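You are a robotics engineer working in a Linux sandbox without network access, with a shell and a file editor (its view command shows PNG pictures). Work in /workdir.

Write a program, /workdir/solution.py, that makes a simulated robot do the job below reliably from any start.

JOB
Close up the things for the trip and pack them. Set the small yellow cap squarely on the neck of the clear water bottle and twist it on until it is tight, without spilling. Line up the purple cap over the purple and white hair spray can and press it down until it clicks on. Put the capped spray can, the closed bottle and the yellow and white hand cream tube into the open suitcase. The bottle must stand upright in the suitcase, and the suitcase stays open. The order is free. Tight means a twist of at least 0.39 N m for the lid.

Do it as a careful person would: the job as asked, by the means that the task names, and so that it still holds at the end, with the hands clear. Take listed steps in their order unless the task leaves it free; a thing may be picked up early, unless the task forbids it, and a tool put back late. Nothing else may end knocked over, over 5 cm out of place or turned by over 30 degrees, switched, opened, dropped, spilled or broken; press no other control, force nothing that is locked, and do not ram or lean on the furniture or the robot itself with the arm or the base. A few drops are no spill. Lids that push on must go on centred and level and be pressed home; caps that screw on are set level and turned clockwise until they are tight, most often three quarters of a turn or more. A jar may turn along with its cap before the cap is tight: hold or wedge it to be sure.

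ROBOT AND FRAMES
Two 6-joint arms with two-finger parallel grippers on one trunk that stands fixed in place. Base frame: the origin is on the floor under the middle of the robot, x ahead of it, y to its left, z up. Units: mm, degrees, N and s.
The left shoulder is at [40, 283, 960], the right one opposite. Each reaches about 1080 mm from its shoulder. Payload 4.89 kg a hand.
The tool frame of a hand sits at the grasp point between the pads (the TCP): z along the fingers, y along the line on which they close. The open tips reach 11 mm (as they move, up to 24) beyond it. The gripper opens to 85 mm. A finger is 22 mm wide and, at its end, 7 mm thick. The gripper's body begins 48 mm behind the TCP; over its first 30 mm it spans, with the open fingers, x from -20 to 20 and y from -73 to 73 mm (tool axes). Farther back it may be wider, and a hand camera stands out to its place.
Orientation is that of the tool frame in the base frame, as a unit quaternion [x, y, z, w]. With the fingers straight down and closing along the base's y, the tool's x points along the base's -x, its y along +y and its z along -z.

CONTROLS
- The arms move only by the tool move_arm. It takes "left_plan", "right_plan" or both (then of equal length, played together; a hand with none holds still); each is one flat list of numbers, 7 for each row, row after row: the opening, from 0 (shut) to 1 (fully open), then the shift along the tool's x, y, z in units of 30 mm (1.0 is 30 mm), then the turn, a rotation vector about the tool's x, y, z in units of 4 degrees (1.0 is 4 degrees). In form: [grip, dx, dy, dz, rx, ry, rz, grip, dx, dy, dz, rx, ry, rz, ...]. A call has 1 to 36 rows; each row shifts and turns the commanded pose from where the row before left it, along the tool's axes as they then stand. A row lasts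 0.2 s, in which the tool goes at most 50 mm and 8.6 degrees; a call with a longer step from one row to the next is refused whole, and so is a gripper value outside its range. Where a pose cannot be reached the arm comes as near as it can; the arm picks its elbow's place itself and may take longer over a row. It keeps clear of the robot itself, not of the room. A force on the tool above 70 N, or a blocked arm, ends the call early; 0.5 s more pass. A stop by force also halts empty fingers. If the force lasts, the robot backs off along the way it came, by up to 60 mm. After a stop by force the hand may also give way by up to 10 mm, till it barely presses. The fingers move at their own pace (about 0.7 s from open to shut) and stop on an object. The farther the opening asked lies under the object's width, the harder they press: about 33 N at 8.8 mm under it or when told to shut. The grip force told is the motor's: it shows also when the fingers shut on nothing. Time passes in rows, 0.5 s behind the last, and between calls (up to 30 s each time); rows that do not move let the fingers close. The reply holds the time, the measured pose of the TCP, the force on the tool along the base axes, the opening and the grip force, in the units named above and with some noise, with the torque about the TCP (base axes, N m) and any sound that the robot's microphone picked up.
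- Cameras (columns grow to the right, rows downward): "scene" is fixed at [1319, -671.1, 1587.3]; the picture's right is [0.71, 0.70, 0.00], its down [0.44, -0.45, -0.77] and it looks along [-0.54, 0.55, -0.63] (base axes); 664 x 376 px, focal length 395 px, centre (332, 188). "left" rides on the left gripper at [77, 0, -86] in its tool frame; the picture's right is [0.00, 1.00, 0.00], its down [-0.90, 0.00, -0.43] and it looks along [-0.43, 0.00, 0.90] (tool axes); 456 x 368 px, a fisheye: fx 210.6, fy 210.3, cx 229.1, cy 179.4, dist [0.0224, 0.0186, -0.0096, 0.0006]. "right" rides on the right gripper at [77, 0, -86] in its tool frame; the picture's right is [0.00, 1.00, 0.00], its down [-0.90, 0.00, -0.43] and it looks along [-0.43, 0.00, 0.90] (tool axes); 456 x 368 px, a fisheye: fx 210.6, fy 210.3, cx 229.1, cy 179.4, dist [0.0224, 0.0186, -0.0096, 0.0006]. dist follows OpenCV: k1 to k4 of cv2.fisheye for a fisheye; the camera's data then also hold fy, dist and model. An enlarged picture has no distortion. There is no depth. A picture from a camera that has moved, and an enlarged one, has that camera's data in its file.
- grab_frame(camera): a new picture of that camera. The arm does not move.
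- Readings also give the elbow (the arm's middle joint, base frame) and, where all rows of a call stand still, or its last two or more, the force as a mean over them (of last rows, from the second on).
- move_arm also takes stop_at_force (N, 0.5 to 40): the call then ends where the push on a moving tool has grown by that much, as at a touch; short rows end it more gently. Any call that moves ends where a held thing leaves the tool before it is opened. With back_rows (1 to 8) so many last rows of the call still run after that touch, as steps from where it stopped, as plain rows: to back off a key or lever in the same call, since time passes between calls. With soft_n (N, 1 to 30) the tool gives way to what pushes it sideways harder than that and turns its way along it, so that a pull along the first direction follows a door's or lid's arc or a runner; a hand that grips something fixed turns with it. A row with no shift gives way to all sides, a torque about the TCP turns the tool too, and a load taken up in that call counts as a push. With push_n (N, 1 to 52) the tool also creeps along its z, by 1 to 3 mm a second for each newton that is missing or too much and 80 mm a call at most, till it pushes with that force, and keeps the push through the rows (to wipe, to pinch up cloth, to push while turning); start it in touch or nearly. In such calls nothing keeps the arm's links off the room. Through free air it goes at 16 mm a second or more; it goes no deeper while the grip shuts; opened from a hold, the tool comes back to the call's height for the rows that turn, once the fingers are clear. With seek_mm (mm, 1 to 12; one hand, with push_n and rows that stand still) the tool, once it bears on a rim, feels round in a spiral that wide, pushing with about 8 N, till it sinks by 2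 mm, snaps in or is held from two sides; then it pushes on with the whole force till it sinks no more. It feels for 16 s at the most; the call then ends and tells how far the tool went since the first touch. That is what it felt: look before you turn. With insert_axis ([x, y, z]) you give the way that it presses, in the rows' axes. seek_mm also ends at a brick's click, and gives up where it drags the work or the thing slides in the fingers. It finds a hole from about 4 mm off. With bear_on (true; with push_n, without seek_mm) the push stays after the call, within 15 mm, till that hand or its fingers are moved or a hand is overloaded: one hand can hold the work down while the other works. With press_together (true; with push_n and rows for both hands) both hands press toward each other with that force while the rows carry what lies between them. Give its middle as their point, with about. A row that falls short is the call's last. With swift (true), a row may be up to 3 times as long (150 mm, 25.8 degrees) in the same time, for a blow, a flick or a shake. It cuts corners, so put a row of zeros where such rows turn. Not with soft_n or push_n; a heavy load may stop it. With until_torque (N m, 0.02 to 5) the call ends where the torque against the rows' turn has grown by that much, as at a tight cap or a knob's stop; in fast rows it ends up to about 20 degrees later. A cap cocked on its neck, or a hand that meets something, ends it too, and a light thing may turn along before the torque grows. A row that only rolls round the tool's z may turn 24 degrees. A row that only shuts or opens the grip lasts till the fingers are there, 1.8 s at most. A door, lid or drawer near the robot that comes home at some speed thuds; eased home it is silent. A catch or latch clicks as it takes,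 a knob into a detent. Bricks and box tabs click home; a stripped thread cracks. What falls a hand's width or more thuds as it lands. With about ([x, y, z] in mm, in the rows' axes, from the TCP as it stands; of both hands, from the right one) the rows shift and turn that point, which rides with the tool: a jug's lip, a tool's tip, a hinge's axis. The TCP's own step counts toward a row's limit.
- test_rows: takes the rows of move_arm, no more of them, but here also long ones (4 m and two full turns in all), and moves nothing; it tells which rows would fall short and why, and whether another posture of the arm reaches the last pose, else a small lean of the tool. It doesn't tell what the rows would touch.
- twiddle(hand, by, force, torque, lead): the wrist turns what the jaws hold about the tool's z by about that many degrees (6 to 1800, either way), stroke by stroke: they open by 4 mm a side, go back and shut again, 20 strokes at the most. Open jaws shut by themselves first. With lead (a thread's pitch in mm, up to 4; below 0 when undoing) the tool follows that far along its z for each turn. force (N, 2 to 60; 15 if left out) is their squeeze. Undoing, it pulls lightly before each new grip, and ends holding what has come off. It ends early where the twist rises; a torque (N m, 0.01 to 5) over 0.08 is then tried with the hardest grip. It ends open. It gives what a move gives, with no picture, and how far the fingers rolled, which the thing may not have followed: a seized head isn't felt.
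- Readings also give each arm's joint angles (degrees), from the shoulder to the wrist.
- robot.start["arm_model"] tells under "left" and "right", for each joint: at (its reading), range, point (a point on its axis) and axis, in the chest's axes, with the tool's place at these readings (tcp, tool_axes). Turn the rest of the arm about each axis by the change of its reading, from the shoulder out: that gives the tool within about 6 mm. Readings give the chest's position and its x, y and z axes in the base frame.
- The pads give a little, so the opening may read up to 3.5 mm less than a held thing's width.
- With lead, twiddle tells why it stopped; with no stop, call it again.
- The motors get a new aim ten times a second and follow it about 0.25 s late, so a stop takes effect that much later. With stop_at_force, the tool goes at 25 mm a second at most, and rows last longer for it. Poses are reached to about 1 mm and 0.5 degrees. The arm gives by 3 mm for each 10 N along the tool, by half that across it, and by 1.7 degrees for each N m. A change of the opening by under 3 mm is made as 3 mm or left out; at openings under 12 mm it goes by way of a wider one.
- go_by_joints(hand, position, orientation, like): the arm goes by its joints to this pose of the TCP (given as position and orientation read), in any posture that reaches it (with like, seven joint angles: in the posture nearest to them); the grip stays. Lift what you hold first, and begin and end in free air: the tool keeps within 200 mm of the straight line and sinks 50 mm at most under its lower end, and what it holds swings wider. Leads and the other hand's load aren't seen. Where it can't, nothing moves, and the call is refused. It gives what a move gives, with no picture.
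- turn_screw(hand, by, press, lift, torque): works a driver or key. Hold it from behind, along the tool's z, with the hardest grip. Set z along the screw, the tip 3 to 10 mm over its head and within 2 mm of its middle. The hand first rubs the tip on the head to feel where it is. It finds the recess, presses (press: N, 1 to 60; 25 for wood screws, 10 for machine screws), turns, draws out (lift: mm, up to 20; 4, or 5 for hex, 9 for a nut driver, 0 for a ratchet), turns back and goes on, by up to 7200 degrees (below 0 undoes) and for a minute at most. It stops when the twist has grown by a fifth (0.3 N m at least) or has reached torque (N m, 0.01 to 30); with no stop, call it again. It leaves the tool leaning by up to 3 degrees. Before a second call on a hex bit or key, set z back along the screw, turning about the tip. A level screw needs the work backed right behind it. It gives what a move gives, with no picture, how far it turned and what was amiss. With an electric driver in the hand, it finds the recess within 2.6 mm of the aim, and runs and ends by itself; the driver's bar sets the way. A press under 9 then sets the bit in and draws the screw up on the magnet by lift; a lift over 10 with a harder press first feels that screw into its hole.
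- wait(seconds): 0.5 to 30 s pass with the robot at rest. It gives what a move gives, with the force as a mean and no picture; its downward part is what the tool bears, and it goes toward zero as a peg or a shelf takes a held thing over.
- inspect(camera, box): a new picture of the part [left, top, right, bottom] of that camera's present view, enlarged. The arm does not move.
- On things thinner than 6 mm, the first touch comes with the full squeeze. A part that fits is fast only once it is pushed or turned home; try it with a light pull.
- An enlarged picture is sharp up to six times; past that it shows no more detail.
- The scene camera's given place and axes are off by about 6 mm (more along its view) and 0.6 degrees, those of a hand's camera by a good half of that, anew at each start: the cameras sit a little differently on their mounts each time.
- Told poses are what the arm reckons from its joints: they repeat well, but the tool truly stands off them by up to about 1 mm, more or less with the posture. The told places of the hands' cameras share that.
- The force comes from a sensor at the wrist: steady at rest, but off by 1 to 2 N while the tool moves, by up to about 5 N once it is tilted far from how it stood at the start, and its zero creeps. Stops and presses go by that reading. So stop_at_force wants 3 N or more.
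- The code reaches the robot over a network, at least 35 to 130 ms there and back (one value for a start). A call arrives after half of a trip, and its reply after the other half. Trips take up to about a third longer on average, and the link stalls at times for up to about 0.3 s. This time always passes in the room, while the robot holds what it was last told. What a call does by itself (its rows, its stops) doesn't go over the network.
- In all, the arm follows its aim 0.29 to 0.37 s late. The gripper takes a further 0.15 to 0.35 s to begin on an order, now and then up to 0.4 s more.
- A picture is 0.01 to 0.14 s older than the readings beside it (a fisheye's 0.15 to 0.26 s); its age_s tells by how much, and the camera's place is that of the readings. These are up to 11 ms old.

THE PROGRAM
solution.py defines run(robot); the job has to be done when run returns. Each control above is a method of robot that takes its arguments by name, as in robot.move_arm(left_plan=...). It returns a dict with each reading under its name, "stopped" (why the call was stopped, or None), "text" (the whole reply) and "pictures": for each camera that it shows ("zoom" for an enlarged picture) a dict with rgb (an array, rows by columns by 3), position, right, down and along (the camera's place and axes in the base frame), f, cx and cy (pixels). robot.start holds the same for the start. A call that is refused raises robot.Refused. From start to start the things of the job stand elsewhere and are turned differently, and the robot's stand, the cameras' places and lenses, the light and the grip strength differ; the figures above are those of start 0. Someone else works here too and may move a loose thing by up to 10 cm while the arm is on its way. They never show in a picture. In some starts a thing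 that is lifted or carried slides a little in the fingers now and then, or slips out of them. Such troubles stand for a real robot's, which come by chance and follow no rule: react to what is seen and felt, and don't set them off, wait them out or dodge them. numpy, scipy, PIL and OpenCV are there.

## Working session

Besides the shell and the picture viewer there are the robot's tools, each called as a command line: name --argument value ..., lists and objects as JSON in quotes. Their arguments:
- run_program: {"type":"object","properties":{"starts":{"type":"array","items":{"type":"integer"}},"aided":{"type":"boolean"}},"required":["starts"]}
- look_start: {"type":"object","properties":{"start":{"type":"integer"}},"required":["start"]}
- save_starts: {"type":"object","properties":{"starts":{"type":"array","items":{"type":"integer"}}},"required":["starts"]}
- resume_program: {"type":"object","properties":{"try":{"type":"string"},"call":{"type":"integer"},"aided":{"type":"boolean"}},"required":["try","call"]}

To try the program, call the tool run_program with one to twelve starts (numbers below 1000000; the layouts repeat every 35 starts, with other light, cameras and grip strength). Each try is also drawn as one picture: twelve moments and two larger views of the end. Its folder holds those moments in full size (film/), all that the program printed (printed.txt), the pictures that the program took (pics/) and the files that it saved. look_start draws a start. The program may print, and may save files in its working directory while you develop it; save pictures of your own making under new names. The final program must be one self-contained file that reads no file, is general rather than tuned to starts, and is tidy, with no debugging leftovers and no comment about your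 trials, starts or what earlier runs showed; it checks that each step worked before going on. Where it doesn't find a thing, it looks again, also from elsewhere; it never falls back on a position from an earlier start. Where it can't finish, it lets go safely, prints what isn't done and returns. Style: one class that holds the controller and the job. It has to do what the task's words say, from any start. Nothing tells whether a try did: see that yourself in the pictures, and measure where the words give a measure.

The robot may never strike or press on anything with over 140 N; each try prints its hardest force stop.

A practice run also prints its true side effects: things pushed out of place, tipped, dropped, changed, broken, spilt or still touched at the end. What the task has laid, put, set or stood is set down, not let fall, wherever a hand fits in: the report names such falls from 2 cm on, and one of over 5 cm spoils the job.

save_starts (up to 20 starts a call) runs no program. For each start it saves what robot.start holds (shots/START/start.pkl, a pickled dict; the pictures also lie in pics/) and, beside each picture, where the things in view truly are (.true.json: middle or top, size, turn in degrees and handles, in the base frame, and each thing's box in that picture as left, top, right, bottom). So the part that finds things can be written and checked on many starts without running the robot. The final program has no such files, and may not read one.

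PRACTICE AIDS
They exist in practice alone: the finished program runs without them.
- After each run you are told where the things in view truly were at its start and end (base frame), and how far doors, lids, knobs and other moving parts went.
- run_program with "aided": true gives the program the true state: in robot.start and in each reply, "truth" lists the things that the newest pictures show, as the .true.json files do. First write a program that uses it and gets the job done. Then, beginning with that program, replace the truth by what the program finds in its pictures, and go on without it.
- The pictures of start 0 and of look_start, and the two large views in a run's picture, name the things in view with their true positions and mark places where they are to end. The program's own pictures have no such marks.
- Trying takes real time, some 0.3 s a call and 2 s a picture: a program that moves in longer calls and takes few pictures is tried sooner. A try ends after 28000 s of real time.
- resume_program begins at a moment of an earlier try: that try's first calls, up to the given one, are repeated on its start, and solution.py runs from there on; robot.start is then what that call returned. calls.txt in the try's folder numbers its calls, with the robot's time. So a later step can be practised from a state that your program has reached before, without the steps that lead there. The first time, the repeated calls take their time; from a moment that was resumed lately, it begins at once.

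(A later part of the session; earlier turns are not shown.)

```bash
cd /workdir && cat src/d_skills.py
```

```text
    # ------------------------------------------------------------------ choosing grasps

    def upright(self, thing):
        return thing.axis[2] > 0.9

    def grasps(self, thing):
        if self.upright(thing):
            ways = GRASPS[("closed " if thing.name in self.closed else "") + thing.name]
        else:
            ways = LYING_GRASPS[thing.name]
        return [Record(name=thing.name, height=height, depth=depth, width=width, tilt=tilt,
                       opening=min(OPEN, max(width + 30, 56)))
                for height, depth, width, tilts in ways for tilt in tilts]

    def as_load(self, grasp):
        """The held thing as balls in the tool frame."""
        lean = np.radians(grasp.tilt)
        axis = np.array([-np.sin(lean), 0, -np.cos(lean)])
        balls = [(*((0, 0, grasp.depth) + (height - grasp.height) * axis), 1.1 * radius)
                 for low, high, radius in SHAPES[grasp.name]
                 for height in np.arange(low + min(radius, high - low) / 2, high, 0.8 * radius)]
        return Record(name=grasp.name, grasp=grasp, balls=np.array(balls))

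    def grasp_poses(self, hand, grasp, feet, headings, axis=UP):
        """Poses that hold a thing with its foot at these places, one for each foot and heading."""
        feet, headings = np.atleast_2d(feet), np.atleast_1d(headings).astype(float)
        pinch = np.repeat(feet + grasp.height * axis, len(headings), axis=0)
        headings = self.unwound(hand, pinch, np.tile(headings, len(feet)))
        pitch = np.degrees(np.arctan2(level(headings) @ axis, axis[2]))
        poses = np.column_stack([pinch, headings, wrap(grasp.tilt - pitch)])
        return backed_off(poses, grasp.depth)

    def pick_headings(self, thing):
        if not self.upright(thing):
            return bearing(thing.axis) + np.array([0.0, 180.0])
        if thing.name == "tube":
            return thing.yaw + np.array([0.0, 180.0, -14.0, 14.0, 166.0, 194.0])
        return np.arange(-180.0, 180.0, 12.0)

    def ranked(self, hand, poses, gaps, least, liking=0.0):
        """The poses with enough room, the roomiest and least twisted first."""
        merit = np.minimum(gaps, 35) - 0.04 * np.abs(poses[:, 3] - self.facing(hand, poses)) + liking
        order = np.argsort(-merit)
        return poses[order[gaps[order] >= least]]

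    def pick_poses(self, hand, thing, grasp, least=MARGIN, other=None):
        poses = self.grasp_poses(hand, grasp, thing.foot, self.pick_headings(thing), thing.axis)
        gaps = [self.clearance(hand, backed_off(poses, back), grasp.opening, None, thing.name, other)
                for back in (0, BACK_OFF / 2, BACK_OFF)]
        gaps.append(self.clearance(hand, shifted(poses, 30 * UP), grasp.width, None, thing.name, other))
        askew = np.abs(wrap(2 * (poses[:, 3] - thing.yaw))) / 6 if thing.name == "tube" else 0.0
        gaps = np.where(np.abs(poses[:, 4]) <= 75, np.min(gaps, 0), -1)
        return self.ranked(hand, poses, gaps, least, -askew)

    def place_poses(self, hand, grasp, spots, least=MARGIN, rise=30.0):
        poses = self.grasp_poses(hand, grasp, spots, np.arange(-180.0, 180.0, 12.0))
        for height in (0, rise):
            poses = poses[self.posture(hand, shifted(poses, height * UP), grasp.width)[1] >= least]
        if not len(poses):
            return poses
        load, let_go = self.as_load(grasp), Record(name=grasp.name, balls=np.zeros((0, 4)))
        gaps = np.full(len(poses), np.inf)
        for height, back, held in ((0, 0, load), (0, BACK_OFF, let_go), (0, BACK_OFF / 2, let_go),
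                                   (rise / 2, 0, load), (rise, 0, load)):
            gaps = np.minimum(gaps, self.clearance(hand, shifted(backed_off(poses, back), height * UP),
                                                   grasp.opening, held))
            poses, gaps = poses[gaps >= least], gaps[gaps >= least]
            if not len(poses):
                return poses
        berth = self.case.centre[1] + BERTHS.get(grasp.name, 0)
        return self.ranked(hand, poses, gaps, least, -0.1 * np.abs(poses[:, 1] - berth))

    def foot_at(self, grasp, pose):
        """Where the foot of a thing held upright in this way is."""
        return backed_off(pose, -grasp.depth)[:3] - grasp.height * UP

    def case_spots(self, thing):
        half = CASE.inner - max(radius for _, _, radius in SHAPES[thing.name]) - 26
        spots = grid(np.linspace(-half[0], half[0], 9), np.linspace(-half[1], half[1], 11), [CASE.floor])
        return self.case.centre + spots @ self.case_axes()

    def table_spots(self, thing):
        """Bare places on the table with room for the thing, the nearest first."""
        radius = max(radius for _, _, radius in SHAPES[thing.name])
        gaps = np.min([self.gap_to_room(self.bare_table + height * UP, thing.name) for height in (10, 90)], 0)
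        outside = (np.abs(self.to_case(self.bare_table)[:, :2]) > CASE.outer).any(1)
        spots = self.bare_table[outside & (gaps > radius + 35)]
        return spots[np.argsort(np.linalg.norm(spots - thing.foot, axis=1))]

    def supposing(self, thing, foot, yaw, test):
        """What test answers with the thing standing there."""
        self.things[thing.name] = Record(name=thing.name, foot=foot, axis=UP, yaw=yaw)
        try:
            return test(self.things[thing.name])
        finally:
            self.things[thing.name] = thing

    def joined(self, hand, grasp, picks, places):
        """A plan from one of the best pick poses to one of the best place poses, or None."""
        for pick, place in zip(list(picks[:1]) * 2 + list(picks[1:3]), places[::max(1, len(places) // 12)]):
            way = self.route(hand, shifted(pick, 30 * UP), shifted(place, 30 * UP), grasp.width, self.as_load(grasp))
            if way is not None:
                return Record(hand=hand, grasp=grasp, pick=pick, place=place, way=way)
        return None

    def plan_packing(self, thing):
        """One hand's way to take the thing into the suitcase, or None."""
        for least in (24, 16, MARGIN):
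            for grasp in self.grasps(thing):
                for hand in ("right", "left"):
                    key = (thing.name, hand, grasp.height, grasp.tilt, least)
                    if key in self.berths and not len(self.berths[key]):
                        continue
                    picks = self.pick_poses(hand, thing, grasp, least)
                    if len(picks) and key not in self.berths:
                        self.berths[key] = self.place_poses(hand, grasp, self.case_spots(thing), least, CASE.rim + 30)
                    plan = len(picks) and self.joined(hand, grasp, picks, self.berths[key])
                    if plan:
                        return plan
        return None

    def plan_shift(self, thing, wanted):
        """A way to stand the thing on a place of the table that wanted accepts, or None."""
        sliding = thing.name == "bottle" and thing.name not in self.closed and self.upright(thing)
        spots = self.table_spots(thing)
        verdicts = {}
        for least in (20, MARGIN):
            ways = [(hand, grasp, self.pick_poses(hand, thing, grasp, least))
                    for grasp in self.grasps(thing) for hand in SIDE]
            ways = [way for way in ways if len(way[2])][:5]
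            for index, spot in enumerate(spots):
                for hand, grasp, picks in ways:
                    if verdicts.get((index, 0)) is False and thing.name != "tube":
                        break
                    for place in self.place_poses(hand, grasp, spot, least)[:4]:
                        key = (index, round(place[3]) % 180 if thing.name == "tube" else 0)
                        if key not in verdicts:
                            verdicts[key] = bool(self.supposing(thing, spot, place[3], wanted))
                        if not verdicts[key]:
                            continue
                        plan = (self.slid if sliding else self.joined)(hand, grasp, picks, [place])
                        if plan:
                            return plan
        return None

    def slid(self, hand, grasp, picks, places):
        """Like joined, but straight and just over the table, so that the open bottle cannot fall."""
        for pick in picks[:6]:
            poses = shifted(self.between(pick, places[0]), 4 * UP)
            gaps = self.clearance(hand, poses, grasp.width, self.as_load(grasp))
            if gaps.min() >= min(MARGIN, gaps[0] - 1):
                return Record(hand=hand, grasp=grasp, pick=pick, place=places[0], sliding=True)
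        return None

    # ------------------------------------------------------------------ taking and setting down

    def close_in(self, hand, thing, grasp, pose):
        """Bring the open jaws round the thing, looking at it once more on the way."""
        self.set_jaws(hand, grasp.opening)
        self.travel(hand, backed_off(pose))
        yaw = thing.yaw
        self.sight(hand, thing)
        heading = pose[3] + wrap(2 * (thing.yaw - yaw)) / 2
        pose = self.grasp_poses(hand, grasp, thing.foot, heading, thing.axis)[0]
        if self.clearance(hand, self.between(backed_off(pose), pose), grasp.opening, None, thing.name).min() < 3:
            raise RuntimeError(f"no room to take the {thing.name}")
        self.move(hand, [backed_off(pose, BACK_OFF - 10), pose], pace=16)

    def clasp(self, hand, grasp):
        width = self.set_jaws(hand, 0)
        if not max(grasp.width - 9, 1.5) < width < grasp.width + 9:
            raise RuntimeError(f"the jaws missed the {grasp.name}")
        self.load[hand] = self.as_load(grasp)
        self.load[hand].origin = self.pose[hand]

    def holds(self, hand):
        return self.reading[hand + "_gripper_width"] > max(self.load[hand].grasp.width - 14, 1.0)

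    def check_hold(self, hand):
        if not self.holds(hand):
            raise RuntimeError(f"the {self.load[hand].grasp.name} slipped out")

    def let_go(self, hand):
        """Open the jaws and draw them off the thing."""
        grasp, self.load[hand] = self.load[hand].grasp, None
        self.set_jaws(hand, grasp.opening)
        self.move(hand, backed_off(self.pose[hand]), pace=18)

    def carry_out(self, plan):
        hand, grasp, thing = plan.hand, plan.grasp, self.things[plan.grasp.name]
        self.close_in(hand, thing, grasp, plan.pick)
        self.clasp(hand, grasp)
        rise = 4 if hasattr(plan, "sliding") else 30
        self.move(hand, shifted(self.pose[hand], rise * UP), pace=8)
        self.check_hold(hand)
        if hasattr(plan, "sliding"):
            self.move(hand, shifted(plan.place, rise * UP), pace=10)
        else:
            self.travel(hand, shifted(plan.place, rise * UP), plan.way)
        self.check_hold(hand)
        if not self.lower(hand, rise + 15).stopped:
            raise RuntimeError(f"found nothing to stand the {thing.name} on")
        thing.foot, thing.axis, thing.yaw = self.foot_at(grasp, plan.place), UP, plan.place[3]
        self.let_go(hand)
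        self.sight(hand, thing)
        self.rest(hand)

    # ------------------------------------------------------------------ putting caps on

    def half_turn(self, hand, pose, width, load, target, other):
        """A pose half a turn from this one with a free sweep between them, or None."""
        for turn in sorted((180, -180), key=lambda turn: abs(pose[3] + turn - self.facing(hand, pose))):
            poses = self.between(pose, pose + (0, 0, 0, turn, 0))
            if (abs(poses[-1, 3] - self.facing(hand, pose)) < 170
                    and self.clearance(hand, poses, width, load, target, other).min() >= MARGIN + 4):
                return poses[-1]
        return None

    def plan_fetch(self, hand, cover, other=None):
        """How to take a cap from straight above: the grasp, its pose and two opposite looks; or None."""
        if not self.upright(cover):
            return None
        grasp = self.grasps(cover)[0]
        for pose in self.pick_poses(hand, cover, grasp, MARGIN + 2, other)[:10]:
            for rise in (BACK_OFF, 130, 180, 240):
                hover = shifted(pose, rise * UP)
                opposite = self.half_turn(hand, hover, grasp.opening, None, None, other)
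                way_down = self.between(hover, pose)
                if (opposite is not None and
                        self.clearance(hand, way_down, grasp.opening, None, cover.name, other).min() >= MARGIN):
                    return Record(hand=hand, grasp=grasp, pose=pose, hover=hover, opposite=opposite)
        return None

    def fetch(self, cover, plan):
        """Take a cap centred in the jaws; tells how far its lower edge lies under the TCP."""
        hand, grasp = plan.hand, plan.grasp
        self.set_jaws(hand, grasp.opening)
        self.travel(hand, plan.opposite)
        self.pinpoint(hand, cover, plan.hover)
        pose = self.grasp_poses(hand, grasp, cover.foot, plan.pose[3])[0]
        self.move(hand, [[*pose[:2], *plan.hover[2:]], shifted(pose, 45 * UP)])
        place = cover.foot
        if self.sight(hand, cover) > 4:
            raise RuntimeError(f"the {cover.name} has been moved")
        cover.foot = place
        self.settle(hand, pose)
        self.clasp(hand, grasp)
        overhang = self.measured(hand)[0][2] - TABLE
        self.move(hand, shifted(self.pose[hand], 45 * UP), pace=12)
        self.check_hold(hand)
        return overhang

    def plan_approach(self, hand, body, cover, seat, top, other=None, sweep=0.0):
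        """How to come down on the body with the cap in hand, with two opposite looks first; or None.

        seat and top are the heights of the cap's edge when home and of the body's highest part;
        sweep is the turn about the tool that must be free once the cap is down.
        """
        grasp = self.grasps(Record(name=cover, axis=UP))[0]
        load = self.as_load(grasp)
        facing = self.facing(hand, body.foot)
        headings = facing + (np.array([sweep / 2]) if sweep else np.array([80.0, -80, 30, -30, 130, -130]))
        for pose in self.grasp_poses(hand, grasp, body.foot + seat * UP, headings):
            turned = self.between(pose, pose - (0, 0, 0, sweep, 0))
            if self.clearance(hand, turned, grasp.opening, load, body.name, other).min() < MARGIN + 2:
                continue
            for gap in (50, 35):
                hover = shifted(pose, (top - seat + gap) * UP)
                opposite = self.half_turn(hand, hover, grasp.width, load, body.name, other)
                if opposite is not None:
                    return Record(hand=hand, hover=hover, opposite=opposite, sweep=sweep)
        return None

    def line_up(self, body, plan, height):
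        """Bring the held cap exactly over the body, with the TCP at this height."""
        self.travel(plan.hand, plan.opposite)
        self.check_hold(plan.hand)
        self.pinpoint(plan.hand, body, plan.hover)
        self.settle(plan.hand, np.array([*body.foot[:2], height, plan.hover[3], 0.0]))
        self.check_hold(plan.hand)

    def plan_screwing(self, bottle):
        """A hold for the left hand that leaves the right one room to turn the lid, or None."""
        if not self.upright(bottle):
            return None
        for sweep in (320, 200):
            if not self.plan_approach("right", bottle, "lid", LID_ON_THREAD, NECK_TOP, None, sweep):
                continue
            for grasp in self.grasps(bottle):
                for pose in self.pick_poses("left", bottle, grasp, MARGIN + 4)[:4]:
                    approach = self.plan_approach("right", bottle, "lid", LID_ON_THREAD, NECK_TOP,
                                                  (pose, grasp.width), sweep)
                    if approach:
                        return Record(grasp=grasp, hold=pose, approach=approach)
        return None

    def twist(self):
        """The twist with which the right hand turns clockwise."""
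        return self.reading["right_ft_torque"][2]

    def regrip(self, heading):
        """Let go of the lid, turn back to this heading and take it anew."""
        pose = self.pose["right"].copy()
        pose[3:] = heading, 0.0
        self.set_jaws("right", 46)
        self.settle("right", pose)
        if self.set_jaws("right", 0) < 26:
            raise RuntimeError("lost the lid on the bottle")

    def screw_down(self, sweep):
        """Turn the lid clockwise until it is tight; tells how far it turned and the twist reached."""
        zero, turned, first, stopped = self.twist(), 0.0, self.pose["right"][3], None
        while not stopped:
            if turned > 1000:
                raise RuntimeError("the lid turns without getting tight")
            if turned:
                self.regrip(first)
            rows = [[0, 0, 0, 0, 0, 8]] * int(min(sweep - 32, 288) // 8)
            stopped = self.send("right", rows, push_n=10, until_torque=0.25).stopped
            turned += first - self.pose["right"][3]
        if "torque" not in stopped:
            raise RuntimeError(f"the right arm stopped: {stopped}")
        twists = [0.0]
        while max(twists) < TIGHT + 0.1 and len(twists) < 9:
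            self.send("right", [[0, 0, 0, 0, 0, 2.5], [0] * 6, [0] * 6])
            twists.append(self.twist() - zero)
        if max(twists) < TIGHT:
            raise RuntimeError("the lid does not get tight")
        return turned, max(twists)

    def seat_lid(self, overhang):
        """Lower the lid on the neck, and feel for the thread if it lands on the rim."""
        def above_thread():
            return self.pose["right"][2] - overhang - TABLE - LID_ON_THREAD

        self.lower("right", 20, force=5)
        print("lid rests at", above_thread())
        for _ in range(2):
            if above_thread() > 2.5:
                self.send("right", [[0] * 6] * 2, push_n=10, seek_mm=5)
        if abs(above_thread()) > 2.5:
            raise RuntimeError("the lid does not sit on the neck")

    def close_bottle(self, plan, fetch):
        bottle, lid = self.things["bottle"], self.things["lid"]
        overhang = self.fetch(lid, fetch)
        self.travel("right", shifted(plan.approach.opposite, 40 * UP))
        self.close_in("left", bottle, plan.grasp, plan.hold)
        self.clasp("left", plan.grasp)
        self.load["left"] = Record(name=None, grasp=plan.grasp, balls=np.zeros((0, 4)), origin=None)
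        self.line_up(bottle, plan.approach, TABLE + NECK_TOP + overhang + 6)
        self.seat_lid(overhang)
        self.load["right"].origin = None
        turned, twist = self.screw_down(plan.approach.sweep)
        print(f"lid tight after {turned:.0f} degrees, twist {twist:.2f} N m", self.pose["right"][2] - overhang - TABLE)
        self.closed.add("bottle")
        del self.things["lid"]
        self.let_go("right")
        self.rest("right")
        self.let_go("left")
        self.rest("left")

    def plan_capping(self, hand, can):
        return self.upright(can) and self.plan_approach(hand, can, "cap", CAP_SEATED, BUTTON_TOP)

    def press_home(self, hand):
        """Press on the cap with the finger tips, ever harder, until it snaps on; tells whether it did."""
        self.set_jaws(hand, 14)
        top = TABLE + CAP_SEATED + self.length(self.things["cap"]) + tip_reach(14)
        self.move(hand, [*self.pose[hand][:2], top + 10, self.pose[hand][3], 0], pace=16)
        heard = self.lower(hand, 16).text
        for force in (20, 32, 48):
            if "snap" not in heard:
                heard += self.send(hand, [[0] * 6] * 6, push_n=force).text
        self.move(hand, shifted(self.pose[hand], 60 * UP), pace=18)
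        return "snap" in heard

    def cap_can(self, approach, fetch):
        can, cap, hand = self.things["can"], self.things["cap"], fetch.hand
        overhang = self.fetch(cap, fetch)
        self.line_up(can, approach, TABLE + BUTTON_TOP + overhang + 5)
        heard = self.lower(hand, BUTTON_TOP - CAP_SEATED + 12, force=5, pace=3).text
        edge = self.pose[hand][2] - overhang - TABLE
        print("cap rests at", edge)
        if edge > CAP_SEATED + 7:
            raise RuntimeError("the cap does not go over the can")
        self.let_go(hand)
        if "snap" not in heard and not self.press_home(hand):
            raise RuntimeError("the cap did not click")
        self.closed.add("can")
        del self.things["cap"]
        self.rest(hand)

    # ------------------------------------------------------------------ the job

    def packed(self, name):
        thing = self.things[name]
        return self.in_case(thing) and (name != "bottle" or self.upright(thing))

    def open_steps(self):
        """What can be done next: its wording, how it is done, and the planner for each thing it needs."""
        steps = []
        if "can" not in self.closed:
            steps += [Record(wording="press the cap on the can", action=self.cap_can,
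                             needs={"can": partial(self.plan_capping, hand), "cap": partial(self.plan_fetch, hand)})
                      for hand in SIDE]
        if "bottle" not in self.closed:
            steps.append(Record(wording="screw the lid on the bottle", action=self.close_bottle,
                                needs={"bottle": self.plan_screwing, "lid": partial(self.plan_fetch, "right")}))
        return [Record(wording=f"pack the {name}", action=self.carry_out, needs={name: self.plan_packing})
                for name in ("bottle", "can", "tube")
                if (name == "tube" or name in self.closed) and not self.packed(name)] + steps

    def choose(self, steps):
        """The first step that can be begun, else a move that makes one possible: (wording, action)."""
        self.berths = {}
        for step in steps:
            plans = {name: planner(self.things[name]) for name, planner in step.needs.items()}
            step.unmet = [name for name, plan in plans.items() if not plan]
            if not step.unmet:
                return step.wording, partial(step.action, *plans.values())
        steps = sorted(steps, key=lambda step: len(step.unmet))
        for step in steps:
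            for name in step.unmet:
                kept = [other for other in step.needs if other not in step.unmet]
                plan = self.plan_shift(self.things[name], lambda _: all(
                    step.needs[needed](self.things[needed]) for needed in [name] + kept))
                if plan:
                    return f"move the {name} to a better place", partial(self.carry_out, plan)
        for step in steps:
            stuck = self.things[step.unmet[0]]
            for thing in self.neighbours(stuck):
                plan = self.plan_shift(thing, lambda there: np.linalg.norm(there.foot - stuck.foot) > 200)
                if plan:
                    return f"move the {thing.name} out of the way", partial(self.carry_out, plan)
        raise RuntimeError("found no way to go on")

    def neighbours(self, thing):
        """The other things of the job that stand close to this one, the nearest first."""
        apart = {name: np.linalg.norm(other.foot - thing.foot) for name, other in self.things.items()
                 if name in GRASPS and name != thing.name}
        return [self.things[name] for name in sorted(apart, key=apart.get) if apart[name] < 190]

    def recover(self):
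        """Put back what the hands still hold, and bring them to rest."""
        for hand in ("right", "left"):
            for action in (self.put_back, self.draw_off, self.rest):
                try:
                    action(hand)
                except (RuntimeError, self.robot.Refused) as trouble:
                    print(f"trouble in clearing the {hand} hand: {trouble}")

    def put_back(self, hand):
        load = self.load[hand]
        if load and load.origin is not None and self.holds(hand):
            try:
                self.move(hand, shifted(self.pose[hand], 25 * UP), pace=8)
                self.travel(hand, shifted(load.origin, 25 * UP))
            finally:
                if self.holds(hand):
                    self.lower(hand, self.pose[hand][2] - TABLE)

    def draw_off(self, hand):
        if self.load[hand]:
            self.let_go(hand)
        elif self.clearance(hand, self.pose[hand], OPEN)[0] < MARGIN:
            self.set_jaws(hand, max(self.opening[hand], 60))
            self.move(hand, backed_off(self.pose[hand], 50), pace=18)

    def run(self):
        self.survey()
        self.failures = Counter()
        for _ in range(30):
            steps = sorted(self.open_steps(), key=lambda step: self.failures[step.wording])
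            if not steps or sum(self.failures.values()) > 10:
                break
            wording = "plan the next step"
            try:
                wording, action = self.choose(steps)
                print("next:", wording)
                action()
            except (RuntimeError, self.robot.Refused) as trouble:
                print(f"could not {wording}: {trouble}")
                self.failures[wording] += 1
                self.recover()
            self.review()
        for step in self.open_steps():
            print("not done:", step.wording)


def run(robot):
    Packer(robot).run()
```

```bash
cd /workdir && cat dev/build.sh dev/log.py dev/aided.py dev/fake.py dev/fakeall.sh dev/sum.sh dev/util.py
```

```text
cd /workdir
case $1 in
aided) cat src/a_head.py src/b_motion.py src/d_skills.py dev/log.py dev/aided.py > solution.py;;
log) cat src/a_head.py src/b_motion.py src/c_vision.py src/d_skills.py dev/log.py dev/logrun.py > solution.py;;
final) cat src/a_head.py src/b_motion.py src/c_vision.py src/d_skills.py > solution.py;;
esac
python3 -m py_compile solution.py


# ======================= development logging
import pickle, time
class Spy:
    def __init__(s,robot):
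        s.robot=robot;s.start=robot.start;s.Refused=robot.Refused;s.truth={};s.n=0;s.last=robot.start;s.note(robot.start)
    def note(s,r):
        s.fresh=set()
        for t in r.get('truth',[]) or []:
            k={'water bottle':'bottle','hair spray can':'can','hand cream tube':'tube'}.get(t['name'],t['name'])
            if k=='lid' and max(t['size'])>40:k='cap'
            if k=='weekend case' and 'top' not in t:continue
            old=s.truth.get(k)
            if old and k in('bottle','can','tube','lid','cap') and (np.abs(np.subtract(old['centre'],t['centre'])).max()>2 or abs(old['tilt']-t['tilt'])>2):
                print('      TRUTH',k,t['centre'],'yaw',t['yaw'],'tilt',t['tilt'])
            s.truth[k]=t;s.fresh.add(k)
    def __getattr__(s,name):
        f=getattr(s.robot,name)
        def call(**k):
            r=f(**k);s.n+=1
            if 'time' in r:s.last=r
            if name=='move_arm':
                h='left' if 'left_plan' in k else 'right'
                ex=[l[:150] for l in r['text'].split('\n') if not l.startswith(('time','left_','right_','chest','right joints','left joints'))]
                ex=['touch' if 'as much as was asked' in l else l.replace('; the commanded pose is now the measured one','') for l in ex]
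                o={a:b for a,b in k.items() if 'plan' not in a}
                print(f"    #{s.n} {r['time']} {h[0]} n={len(k[h+'_plan'])//7} {o or ''} p={r[h+'_position']} F={r[h+'_contact_force']} Tz={r[h+'_ft_torque'][2]} w={r[h+'_gripper_width']} g={r[h+'_grip_force']} q7={r[h+'_joint angles'][6]} {ex or ''}")
            s.note(r)
            return r
        return call
class Aided(Packer):
    def true_thing(s,n):
        t=s.robot.truth[n];L={'bottle':213,'can':154,'tube':140,'lid':13,'cap':43}[n]
        if t['tilt']>10: print('TILTED',t);raise SystemExit
        return Record(name=n,foot=np.array([*t['centre'][:2],t['foot_top_z'][0]]),axis=UP,yaw=t['yaw'])
    def review(s):
        for c in('left','right','scene'):s.robot.grab_frame(camera=c)
        for n in list(s.things):
            if n in('bottle','can','tube','lid','cap') and n in s.robot.truth:s.things[n]=s.true_thing(n)
    def survey(s):
        for h in SIDE:
            s.move(h,[shifted(s.pose[h],(0,0,0)),s.rest_pose(h)])
        s.review();T=s.robot.truth
        c=np.array(T['weekend case']['top'][:2]);s.case=Record(centre=np.array([*c,780.]),yaw=T['weekend case']['yaw'])
        s.things={n:s.true_thing(n) for n in('bottle','can','tube','lid','cap') if n in T}
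        o={(1038,-189):(1050,-200),(1035,-261):(1050,-250),(1024,-178):(1000,-200),(995,-280):(1050,-250)}.get(tuple(int(v) for v in c),c)+np.zeros(2)
        th=lambda n,xy,axis=UP,z=780:Record(name=n,foot=np.array([*xy[:2],z],float),axis=np.array(axis,float),yaw=0)
        s.things.setdefault('lid',th('lid',o+(-360,-30)));s.things.setdefault('cap',th('cap',o+(-340,230)))
        s.things['wash bag']=th('wash bag',o+(-300,-392),(0,1,0),828);s.things['iron']=th('iron',o+(-125,330),(1,0,0),825)
        g=grid(np.arange(o[0]-390,o[0]-100,35),np.arange(o[1]-200,o[1]+700,35),[780.]);s.bare_table=g[(g[:,0]<o[0]-230)|(g[:,1]<o[1]+420)]
    def sight(s,h,t):
        s.robot.grab_frame(camera=h)
        if t.name not in s.robot.fresh:
            print('not fresh',t.name);return 0
        n=s.true_thing(t.name);d=np.linalg.norm(n.foot-t.foot);t.foot=n.foot;t.yaw=n.yaw
        if d>20: raise RuntimeError(f'{t.name} moved {d}')
        return d
    def pinpoint(s,h,t,p):
        s.sight(h,t);s.move(h,p);s.sight(h,t)
    def check_hold(s,h):
        s.robot.grab_frame(camera=h);super().check_hold(h)
def run(robot):
    try: Aided(Spy(robot)).run()
    except SystemExit: robot.grab_frame(camera='scene')
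    print('END')
# offline planner test with a kinematic fake robot
import sys,json,pickle,time,numpy as np
src=''.join(open(f'src/{n}.py').read() for n in ['a_head','b_motion','d_skills'])
exec(compile(src,'sol','exec'))
def layout(s):
    T={}
    for c in ['scene','left','right']:
        for t in json.load(open(f'shots/{s}/pics/000_{c}.true.json'))['things']: T.setdefault(t['name'],t)
    c=np.array(T['weekend case']['top'][:2]);o=np.round(c/50)*50
    if s%35==4:o=np.array([1050,-250])
    if s%35==7:o=np.array([1050,-200])
    if s%35==18:o=np.array([1000,-200])
    th=lambda n,xy,yaw=0,axis=UP,z=780:Record(name=n,foot=np.array([*xy[:2],z],float),axis=np.array(axis,float),yaw=yaw)
    things={'bottle':th('bottle',T['water bottle']['centre']),'can':th('can',T['hair spray can']['centre']),'tube':th('tube',T['hand cream tube']['centre'],T['hand cream tube']['yaw']),
      'lid':th('lid',o+(-360,-30)),'cap':th('cap',o+(-340,230)),'wash bag':th('wash bag',o+(-300,-392),0,(0,1,0),828),'iron':th('iron',o+(-125,330),0,(1,0,0),825)}
    return things,Record(centre=np.array([*c,780.]),yaw=T['weekend case']['yaw']),o
class Fake:
    class Refused(Exception):pass
    def __init__(s,n):
        s.start=pickle.load(open(f'shots/{n}/start.pkl','rb'));s.r={k:v for k,v in s.start.items() if k!='pictures'};s.t=0
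    def move_arm(s,**k):
        h='left' if 'left_plan' in k else 'right';rows=np.reshape(k[h+'_plan'],(-1,7))
        p=np.array(s.r[h+'_position']);R=Rotation.from_quat(s.r[h+'_orientation'])
        for r in rows:
            assert np.linalg.norm(r[1:4])*30<=50 and (np.linalg.norm(r[4:])*4<=8.6 or (np.linalg.norm(r[4:6])<1e-9 and abs(r[6])*4<=24)),r
            p=p+R.apply(r[1:4]*30);R=R*Rotation.from_rotvec(r[4:]*4,degrees=True)
        s.t+=len(rows)*.2+.5
        s.r=dict(s.r);s.r[h+'_position']=p;s.r[h+'_orientation']=R.as_quat();s.r['stopped']=None;s.r['text']=''
        return s.r
class Off(Packer):
    def survey(s):
        s.things,s.case,o=layout(s.n);g=grid(np.arange(o[0]-390,o[0]-100,35),np.arange(o[1]-200,o[1]+700,35),[780.]);s.bare_table=g[(g[:,0]<o[0]-230)|(g[:,1]<o[1]+420)]
        for h in SIDE:s.rest(h)
    def review(s):pass
    def sight(s,h,t):return 0
    def pinpoint(s,h,t,p):s.move(h,p)
    def clasp(s,h,g):s.opening[h]=0;s.load[h]=s.as_load(g);s.load[h].origin=s.pose[h]
    def check_hold(s,h):pass
    def holds(s,h):return True
    def lower(s,h,d,force=4,pace=2):
        s.move(h,shifted(s.pose[h],-UP*(12.5 if d==20 else d-15 if d in(45,19) else 40 if d>40 else 0)));return Record(stopped='x',text='')
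    def screw_down(s,w):s.log.append(f'SCREW{w}');return 0,0
    def press_home(s,h):s.log.append('CAP'+h[0]);return True
    def carry_out(s,p):
        s.log.append(f"{p.grasp.name}:{p.hand[0]}{p.grasp.height:.0f}/{p.grasp.tilt} h{p.pick[3]:.0f}>{p.place[3]:.0f}@{p.place[0]:.0f},{p.place[1]:.0f}");super().carry_out(p)
if __name__=='__main__':
    import builtins
    for n in map(int,sys.argv[1:]):
        r=Fake(n);p=Off(r);p.n=n;p.log=[];t=time.time()
        def print(*a):
            if a[0].startswith(('could','not done')):p.log.append('!!'+' '.join(map(str,a)))
        p.run();builtins.print(n,f'cpu{time.time()-t:.0f} sim{r.t:.0f}',' | '.join(p.log),flush=True)
cd /workdir; export OMP_NUM_THREADS=1 OPENBLAS_NUM_THREADS=1
(timeout 570 python3 dev/fake.py 0 1 2 3 5 6 7 8 9 10 11 12 13 14 15 16 17 > /tmp/f1.txt 2>&1 &
timeout 570 python3 dev/fake.py 18 19 20 21 22 23 24 25 26 27 28 29 30 31 32 33 34 > /tmp/f2.txt 2>&1; wait); cat /tmp/f1.txt /tmp/f2.txt | sed 's/ h-\?[0-9]*>-\?[0-9]*//g' | cut -c1-260
# usage: sum.sh RUN  -> short summary of each start of a run
cd /workdir
for d in runs/$1_start*; do echo "=== $d"; grep -v "^    #\|^      TRUTH" $d/printed.txt | cut -c1-170; grep -h "heard\|stopped in" $d/printed.txt | grep -v "torque grew" | sed 's/p=\[.*q7=[-0-9.]*//' | cut -c1-170; done
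import pickle,numpy as np,cv2,sys
def project(pic,P):
    d=np.asarray(P,float)-pic['position']
    x,y,z=d@pic['right'],d@pic['down'],d@pic['along']
    if pic.get('model')=='fisheye':
        r=np.hypot(x,y)+1e-9;th=np.arctan2(r,z);k=pic['dist']
        td=th*(1+k[0]*th**2+k[1]*th**4+k[2]*th**6+k[3]*th**8)
        return np.stack([pic['cx']+pic['f']*td*x/r,pic['cy']+pic['fy']*td*y/r],-1)
    return np.stack([pic['cx']+pic['f']*x/z,pic['cy']+pic['f']*y/z],-1)
def ortho(pic,xy,z0,z1,hw,sc,grid=10):
    d=np.array(xy)-pic['position'][:2];d/=np.linalg.norm(d);l=np.array([d[1],-d[0]])
    u,z=np.meshgrid(np.arange(-hw,hw,1/sc),np.arange(z1,z0,-1/sc))
    P=np.stack([xy[0]+u*l[0],xy[1]+u*l[1],z+780],-1)
    uv=project(pic,P).astype(np.float32)
    im=cv2.remap(pic['rgb'][...,::-1].copy(),uv[...,0],uv[...,1],cv2.INTER_CUBIC)
    ov=im.copy()
    for zz in range(int(np.ceil(z0/grid))*grid,z1,grid):
        y=int((z1-zz)*sc);cv2.line(ov,(0,y),(im.shape[1],y),(0,255,0),1);cv2.putText(im,str(zz),(0,y),0,0.4,(0,255,0));cv2.putText(ov,str(zz),(0,y),0,0.4,(0,255,0))
    for uu in range(-hw//grid*grid,hw,grid):
        x=int((uu+hw)*sc);cv2.line(ov,(x,0),(x,im.shape[0]),(0,255,0) if uu else (0,0,255),1)
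    return cv2.addWeighted(im,.7,ov,.3,0)
def hcat(ims):
    h=max(i.shape[0] for i in ims)
    return np.hstack([np.pad(i,((0,h-i.shape[0]),(0,4),(0,0))) for i in ims])
def vcat(ims):
    w=max(i.shape[1] for i in ims)
    return np.vstack([np.pad(i,((0,4),(0,w-i.shape[1]),(0,0))) for i in ims])
```

```bash
cd /workdir && nproc && free -g && ls runs | tail -30 && grep -n "TRUTH\|could\|next\|thud\|left the tool" runs/014_start8/printed.txt | cut -c1-260; echo; grep -n "TRUTH\|could\|next\|thud\|left the tool" runs/014_start12/printed.txt | cut -c1-200 | head -40
```

```text
2
               total        used        free      shared  buff/cache   available
Mem:               3           0           3           0           0           3
Swap:              0           0           0
005_start0
006_start0
007_start0
008_start20
008_start4
008_start8
008_start9
009_start0
010_start0
011_start0
011_start1
011_start2
011_start3
011_start5
011_start6
012_start0
012_start1
012_start2
012_start3
012_start5
012_start6
013_start3
014_start10
014_start11
014_start12
014_start13
014_start3
014_start7
014_start8
014_start9
3:next: press the cap on the can
11:      TRUTH cap [760.0, -20.0, 844.0] yaw 0.0 tilt 1
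13:      TRUTH cap [684.0, -80.0, 1009.0] yaw -29.0 tilt 0
16:      TRUTH cap [683.0, -80.0, 964.0] yaw 151.0 tilt 0
18:      TRUTH cap [684.0, -80.0, 925.0] yaw 151.0 tilt 0
30:next: pack the can
36:      TRUTH can [684.0, -81.0, 887.0] yaw 41.0 tilt 0
37:      TRUTH cap [684.0, -81.0, 954.0] yaw 152.0 tilt 0
38:    #45 69.4 r n=31  p=[794.7, -157.7, 1027.3] F=[0.6, 0.7, 0.5] Tz=-0.09 w=0.0 g=25.9 q7=0.7 ['stopped in row 8 (right hand): the held thing left the tool']
39:      TRUTH can [757.0, -128.0, 857.0] yaw 41.0 tilt 1
40:      TRUTH cap [757.0, -129.0, 924.0] yaw 153.0 tilt 1
41:could not pack the can: the right arm stopped: stopped in row 8 (right hand): the held thing left the tool; the commanded pose is now the measured one
45:next: pack the can
51:      TRUTH can [756.0, -129.0, 886.0] yaw 42.0 tilt 1
52:      TRUTH cap [757.0, -129.0, 953.0] yaw 153.0 tilt 1
54:      TRUTH can [1017.0, -290.0, 894.0] yaw 53.0 tilt 0
55:      TRUTH cap [1017.0, -290.0, 961.0] yaw 164.0 tilt 0
57:      TRUTH can [1017.0, -289.0, 863.0] yaw 53.0 tilt 0
58:      TRUTH cap [1017.0, -290.0, 930.0] yaw 164.0 tilt 0
62:next: move the tube to a better place
68:      TRUTH tube [780.0, 440.0, 880.0] yaw -98.0 tilt 0
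70:      TRUTH tube [746.0, 390.0, 880.0] yaw 24.0 tilt 0
72:      TRUTH tube [746.0, 390.0, 850.0] yaw 24.0 tilt 0
76:next: pack the tube
82:      TRUTH tube [745.0, 389.0, 880.0] yaw 30.0 tilt 1
84:      TRUTH tube [994.0, -364.0, 1080.0] yaw -8.0 tilt 0
86:      TRUTH tube [995.0, -364.0, 885.0] yaw -4.0 tilt 1
88:      TRUTH tube [996.0, -365.0, 856.0] yaw -4.0 tilt 1
92:next: move the lid to a better place
98:      TRUTH lid [740.0, -280.0, 818.0] yaw 0.0 tilt 0
100:      TRUTH lid [711.0, -274.0, 817.0] yaw -12.0 tilt 1
102:      TRUTH lid [711.0, -274.0, 787.0] yaw -12.0 tilt 1
106:next: screw the lid on the bottle
114:      TRUTH lid [710.0, -275.0, 832.0] yaw -12.0 tilt 0
116:      TRUTH lid [807.0, -287.0, 1090.0] yaw -68.0 tilt 0
122:      TRUTH lid [809.0, -285.0, 1050.0] yaw -68.0 tilt 1
125:      TRUTH lid [811.0, -287.0, 1006.0] yaw 112.0 tilt 0
127:      TRUTH lid [810.0, -286.0, 993.0] yaw 112.0 tilt 0
130:      TRUTH lid [810.0, -286.0, 990.0] yaw -141.0 tilt 0
142:next: pack the bottle
148:      TRUTH bottle [809.0, -286.0, 916.0] yaw 72.0 tilt 0
149:      TRUTH lid [808.0, -287.0, 1020.0] yaw -148.0 tilt 0
151:      TRUTH bottle [1075.0, -402.0, 923.0] yaw 72.0 tilt 1
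152:      TRUTH lid [1074.0, -401.0, 1026.0] yaw -148.0 tilt 1
154:      TRUTH bottle [1074.0, -401.0, 893.0] yaw 72.0 tilt 1
155:      TRUTH lid [1073.0, -400.0, 996.0] yaw -148.0 tilt 1

3:next: pack the tube
9:      TRUTH tube [694.0, 248.0, 881.0] yaw -4.0 tilt 0
10:    #13 21.3 r n=32  p=[864.9, 80.7, 1103.2] F=[0.0, -1.4, -2.4] Tz=0.09 w=0.0 g=21.9 q7=-22.1 ['head pan, tilt: [-6.3, 40.6]', 'heard: thud', 'stopped in row 15 (right hand): the held thing left t
11:      TRUTH tube [852.0, 70.0, 850.0] yaw -28.0 tilt 1
12:could not pack the tube: the right arm stopped: stopped in row 15 (right hand): the held thing left the tool; the commanded pose is now the measured one
16:next: press the cap on the can
24:      TRUTH cap [660.0, 31.0, 845.0] yaw 0.0 tilt 1
26:      TRUTH cap [764.0, 330.0, 1010.0] yaw -60.0 tilt 0
28:      TRUTH cap [763.0, 331.0, 1015.0] yaw 118.0 tilt 0
30:      TRUTH cap [763.0, 331.0, 971.0] yaw 118.0 tilt 1
32:      TRUTH cap [763.0, 330.0, 925.0] yaw 118.0 tilt 1
43:next: pack the can
49:      TRUTH can [764.0, 330.0, 888.0] yaw -177.0 tilt 1
50:      TRUTH cap [764.0, 330.0, 955.0] yaw 116.0 tilt 1
52:      TRUTH can [999.0, -200.0, 893.0] yaw -154.0 tilt 1
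53:      TRUTH cap [999.0, -200.0, 960.0] yaw 140.0 tilt 1
55:      TRUTH can [1000.0, -200.0, 863.0] yaw -154.0 tilt 0
56:      TRUTH cap [999.0, -200.0, 930.0] yaw 140.0 tilt 0
60:next: move the lid to a better place
66:      TRUTH lid [641.0, -230.0, 816.0] yaw 0.0 tilt 0
68:      TRUTH lid [610.0, -225.0, 817.0] yaw 0.0 tilt 0
70:      TRUTH lid [611.0, -225.0, 787.0] yaw 0.0 tilt 0
74:next: screw the lid on the bottle
82:      TRUTH lid [610.0, -226.0, 830.0] yaw 0.0 tilt 0
84:      TRUTH lid [718.0, -261.0, 1090.0] yaw -54.0 tilt 0
90:      TRUTH lid [719.0, -260.0, 1049.0] yaw -51.0 tilt 0
93:      TRUTH lid [720.0, -260.0, 1006.0] yaw 129.0 tilt 0
95:      TRUTH lid [719.0, -260.0, 993.0] yaw 129.0 tilt 0
98:      TRUTH lid [718.0, -260.0, 990.0] yaw -124.0 tilt 0
112:next: pack the bottle
118:      TRUTH bottle [719.0, -260.0, 917.0] yaw -90.0 tilt 1
119:      TRUTH lid [719.0, -261.0, 1020.0] yaw -132.0 tilt 1
121:      TRUTH bottle [1052.0, -349.0, 925.0] yaw -89.0 tilt 1
122:      TRUTH lid [1051.0, -350.0, 1028.0] yaw -131.0 tilt 1
124:      TRUTH bottle [1051.0, -349.0, 893.0] yaw -89.0 tilt 1
125:      TRUTH lid [1050.0, -349.0, 996.0] yaw -131.0 tilt 1
129:could not plan the next step: found no way to go on
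130:could not plan the next step: found no way to go on
131:could not plan the next step: found no way to go on
132:could not plan the next step: found no way to go on
```

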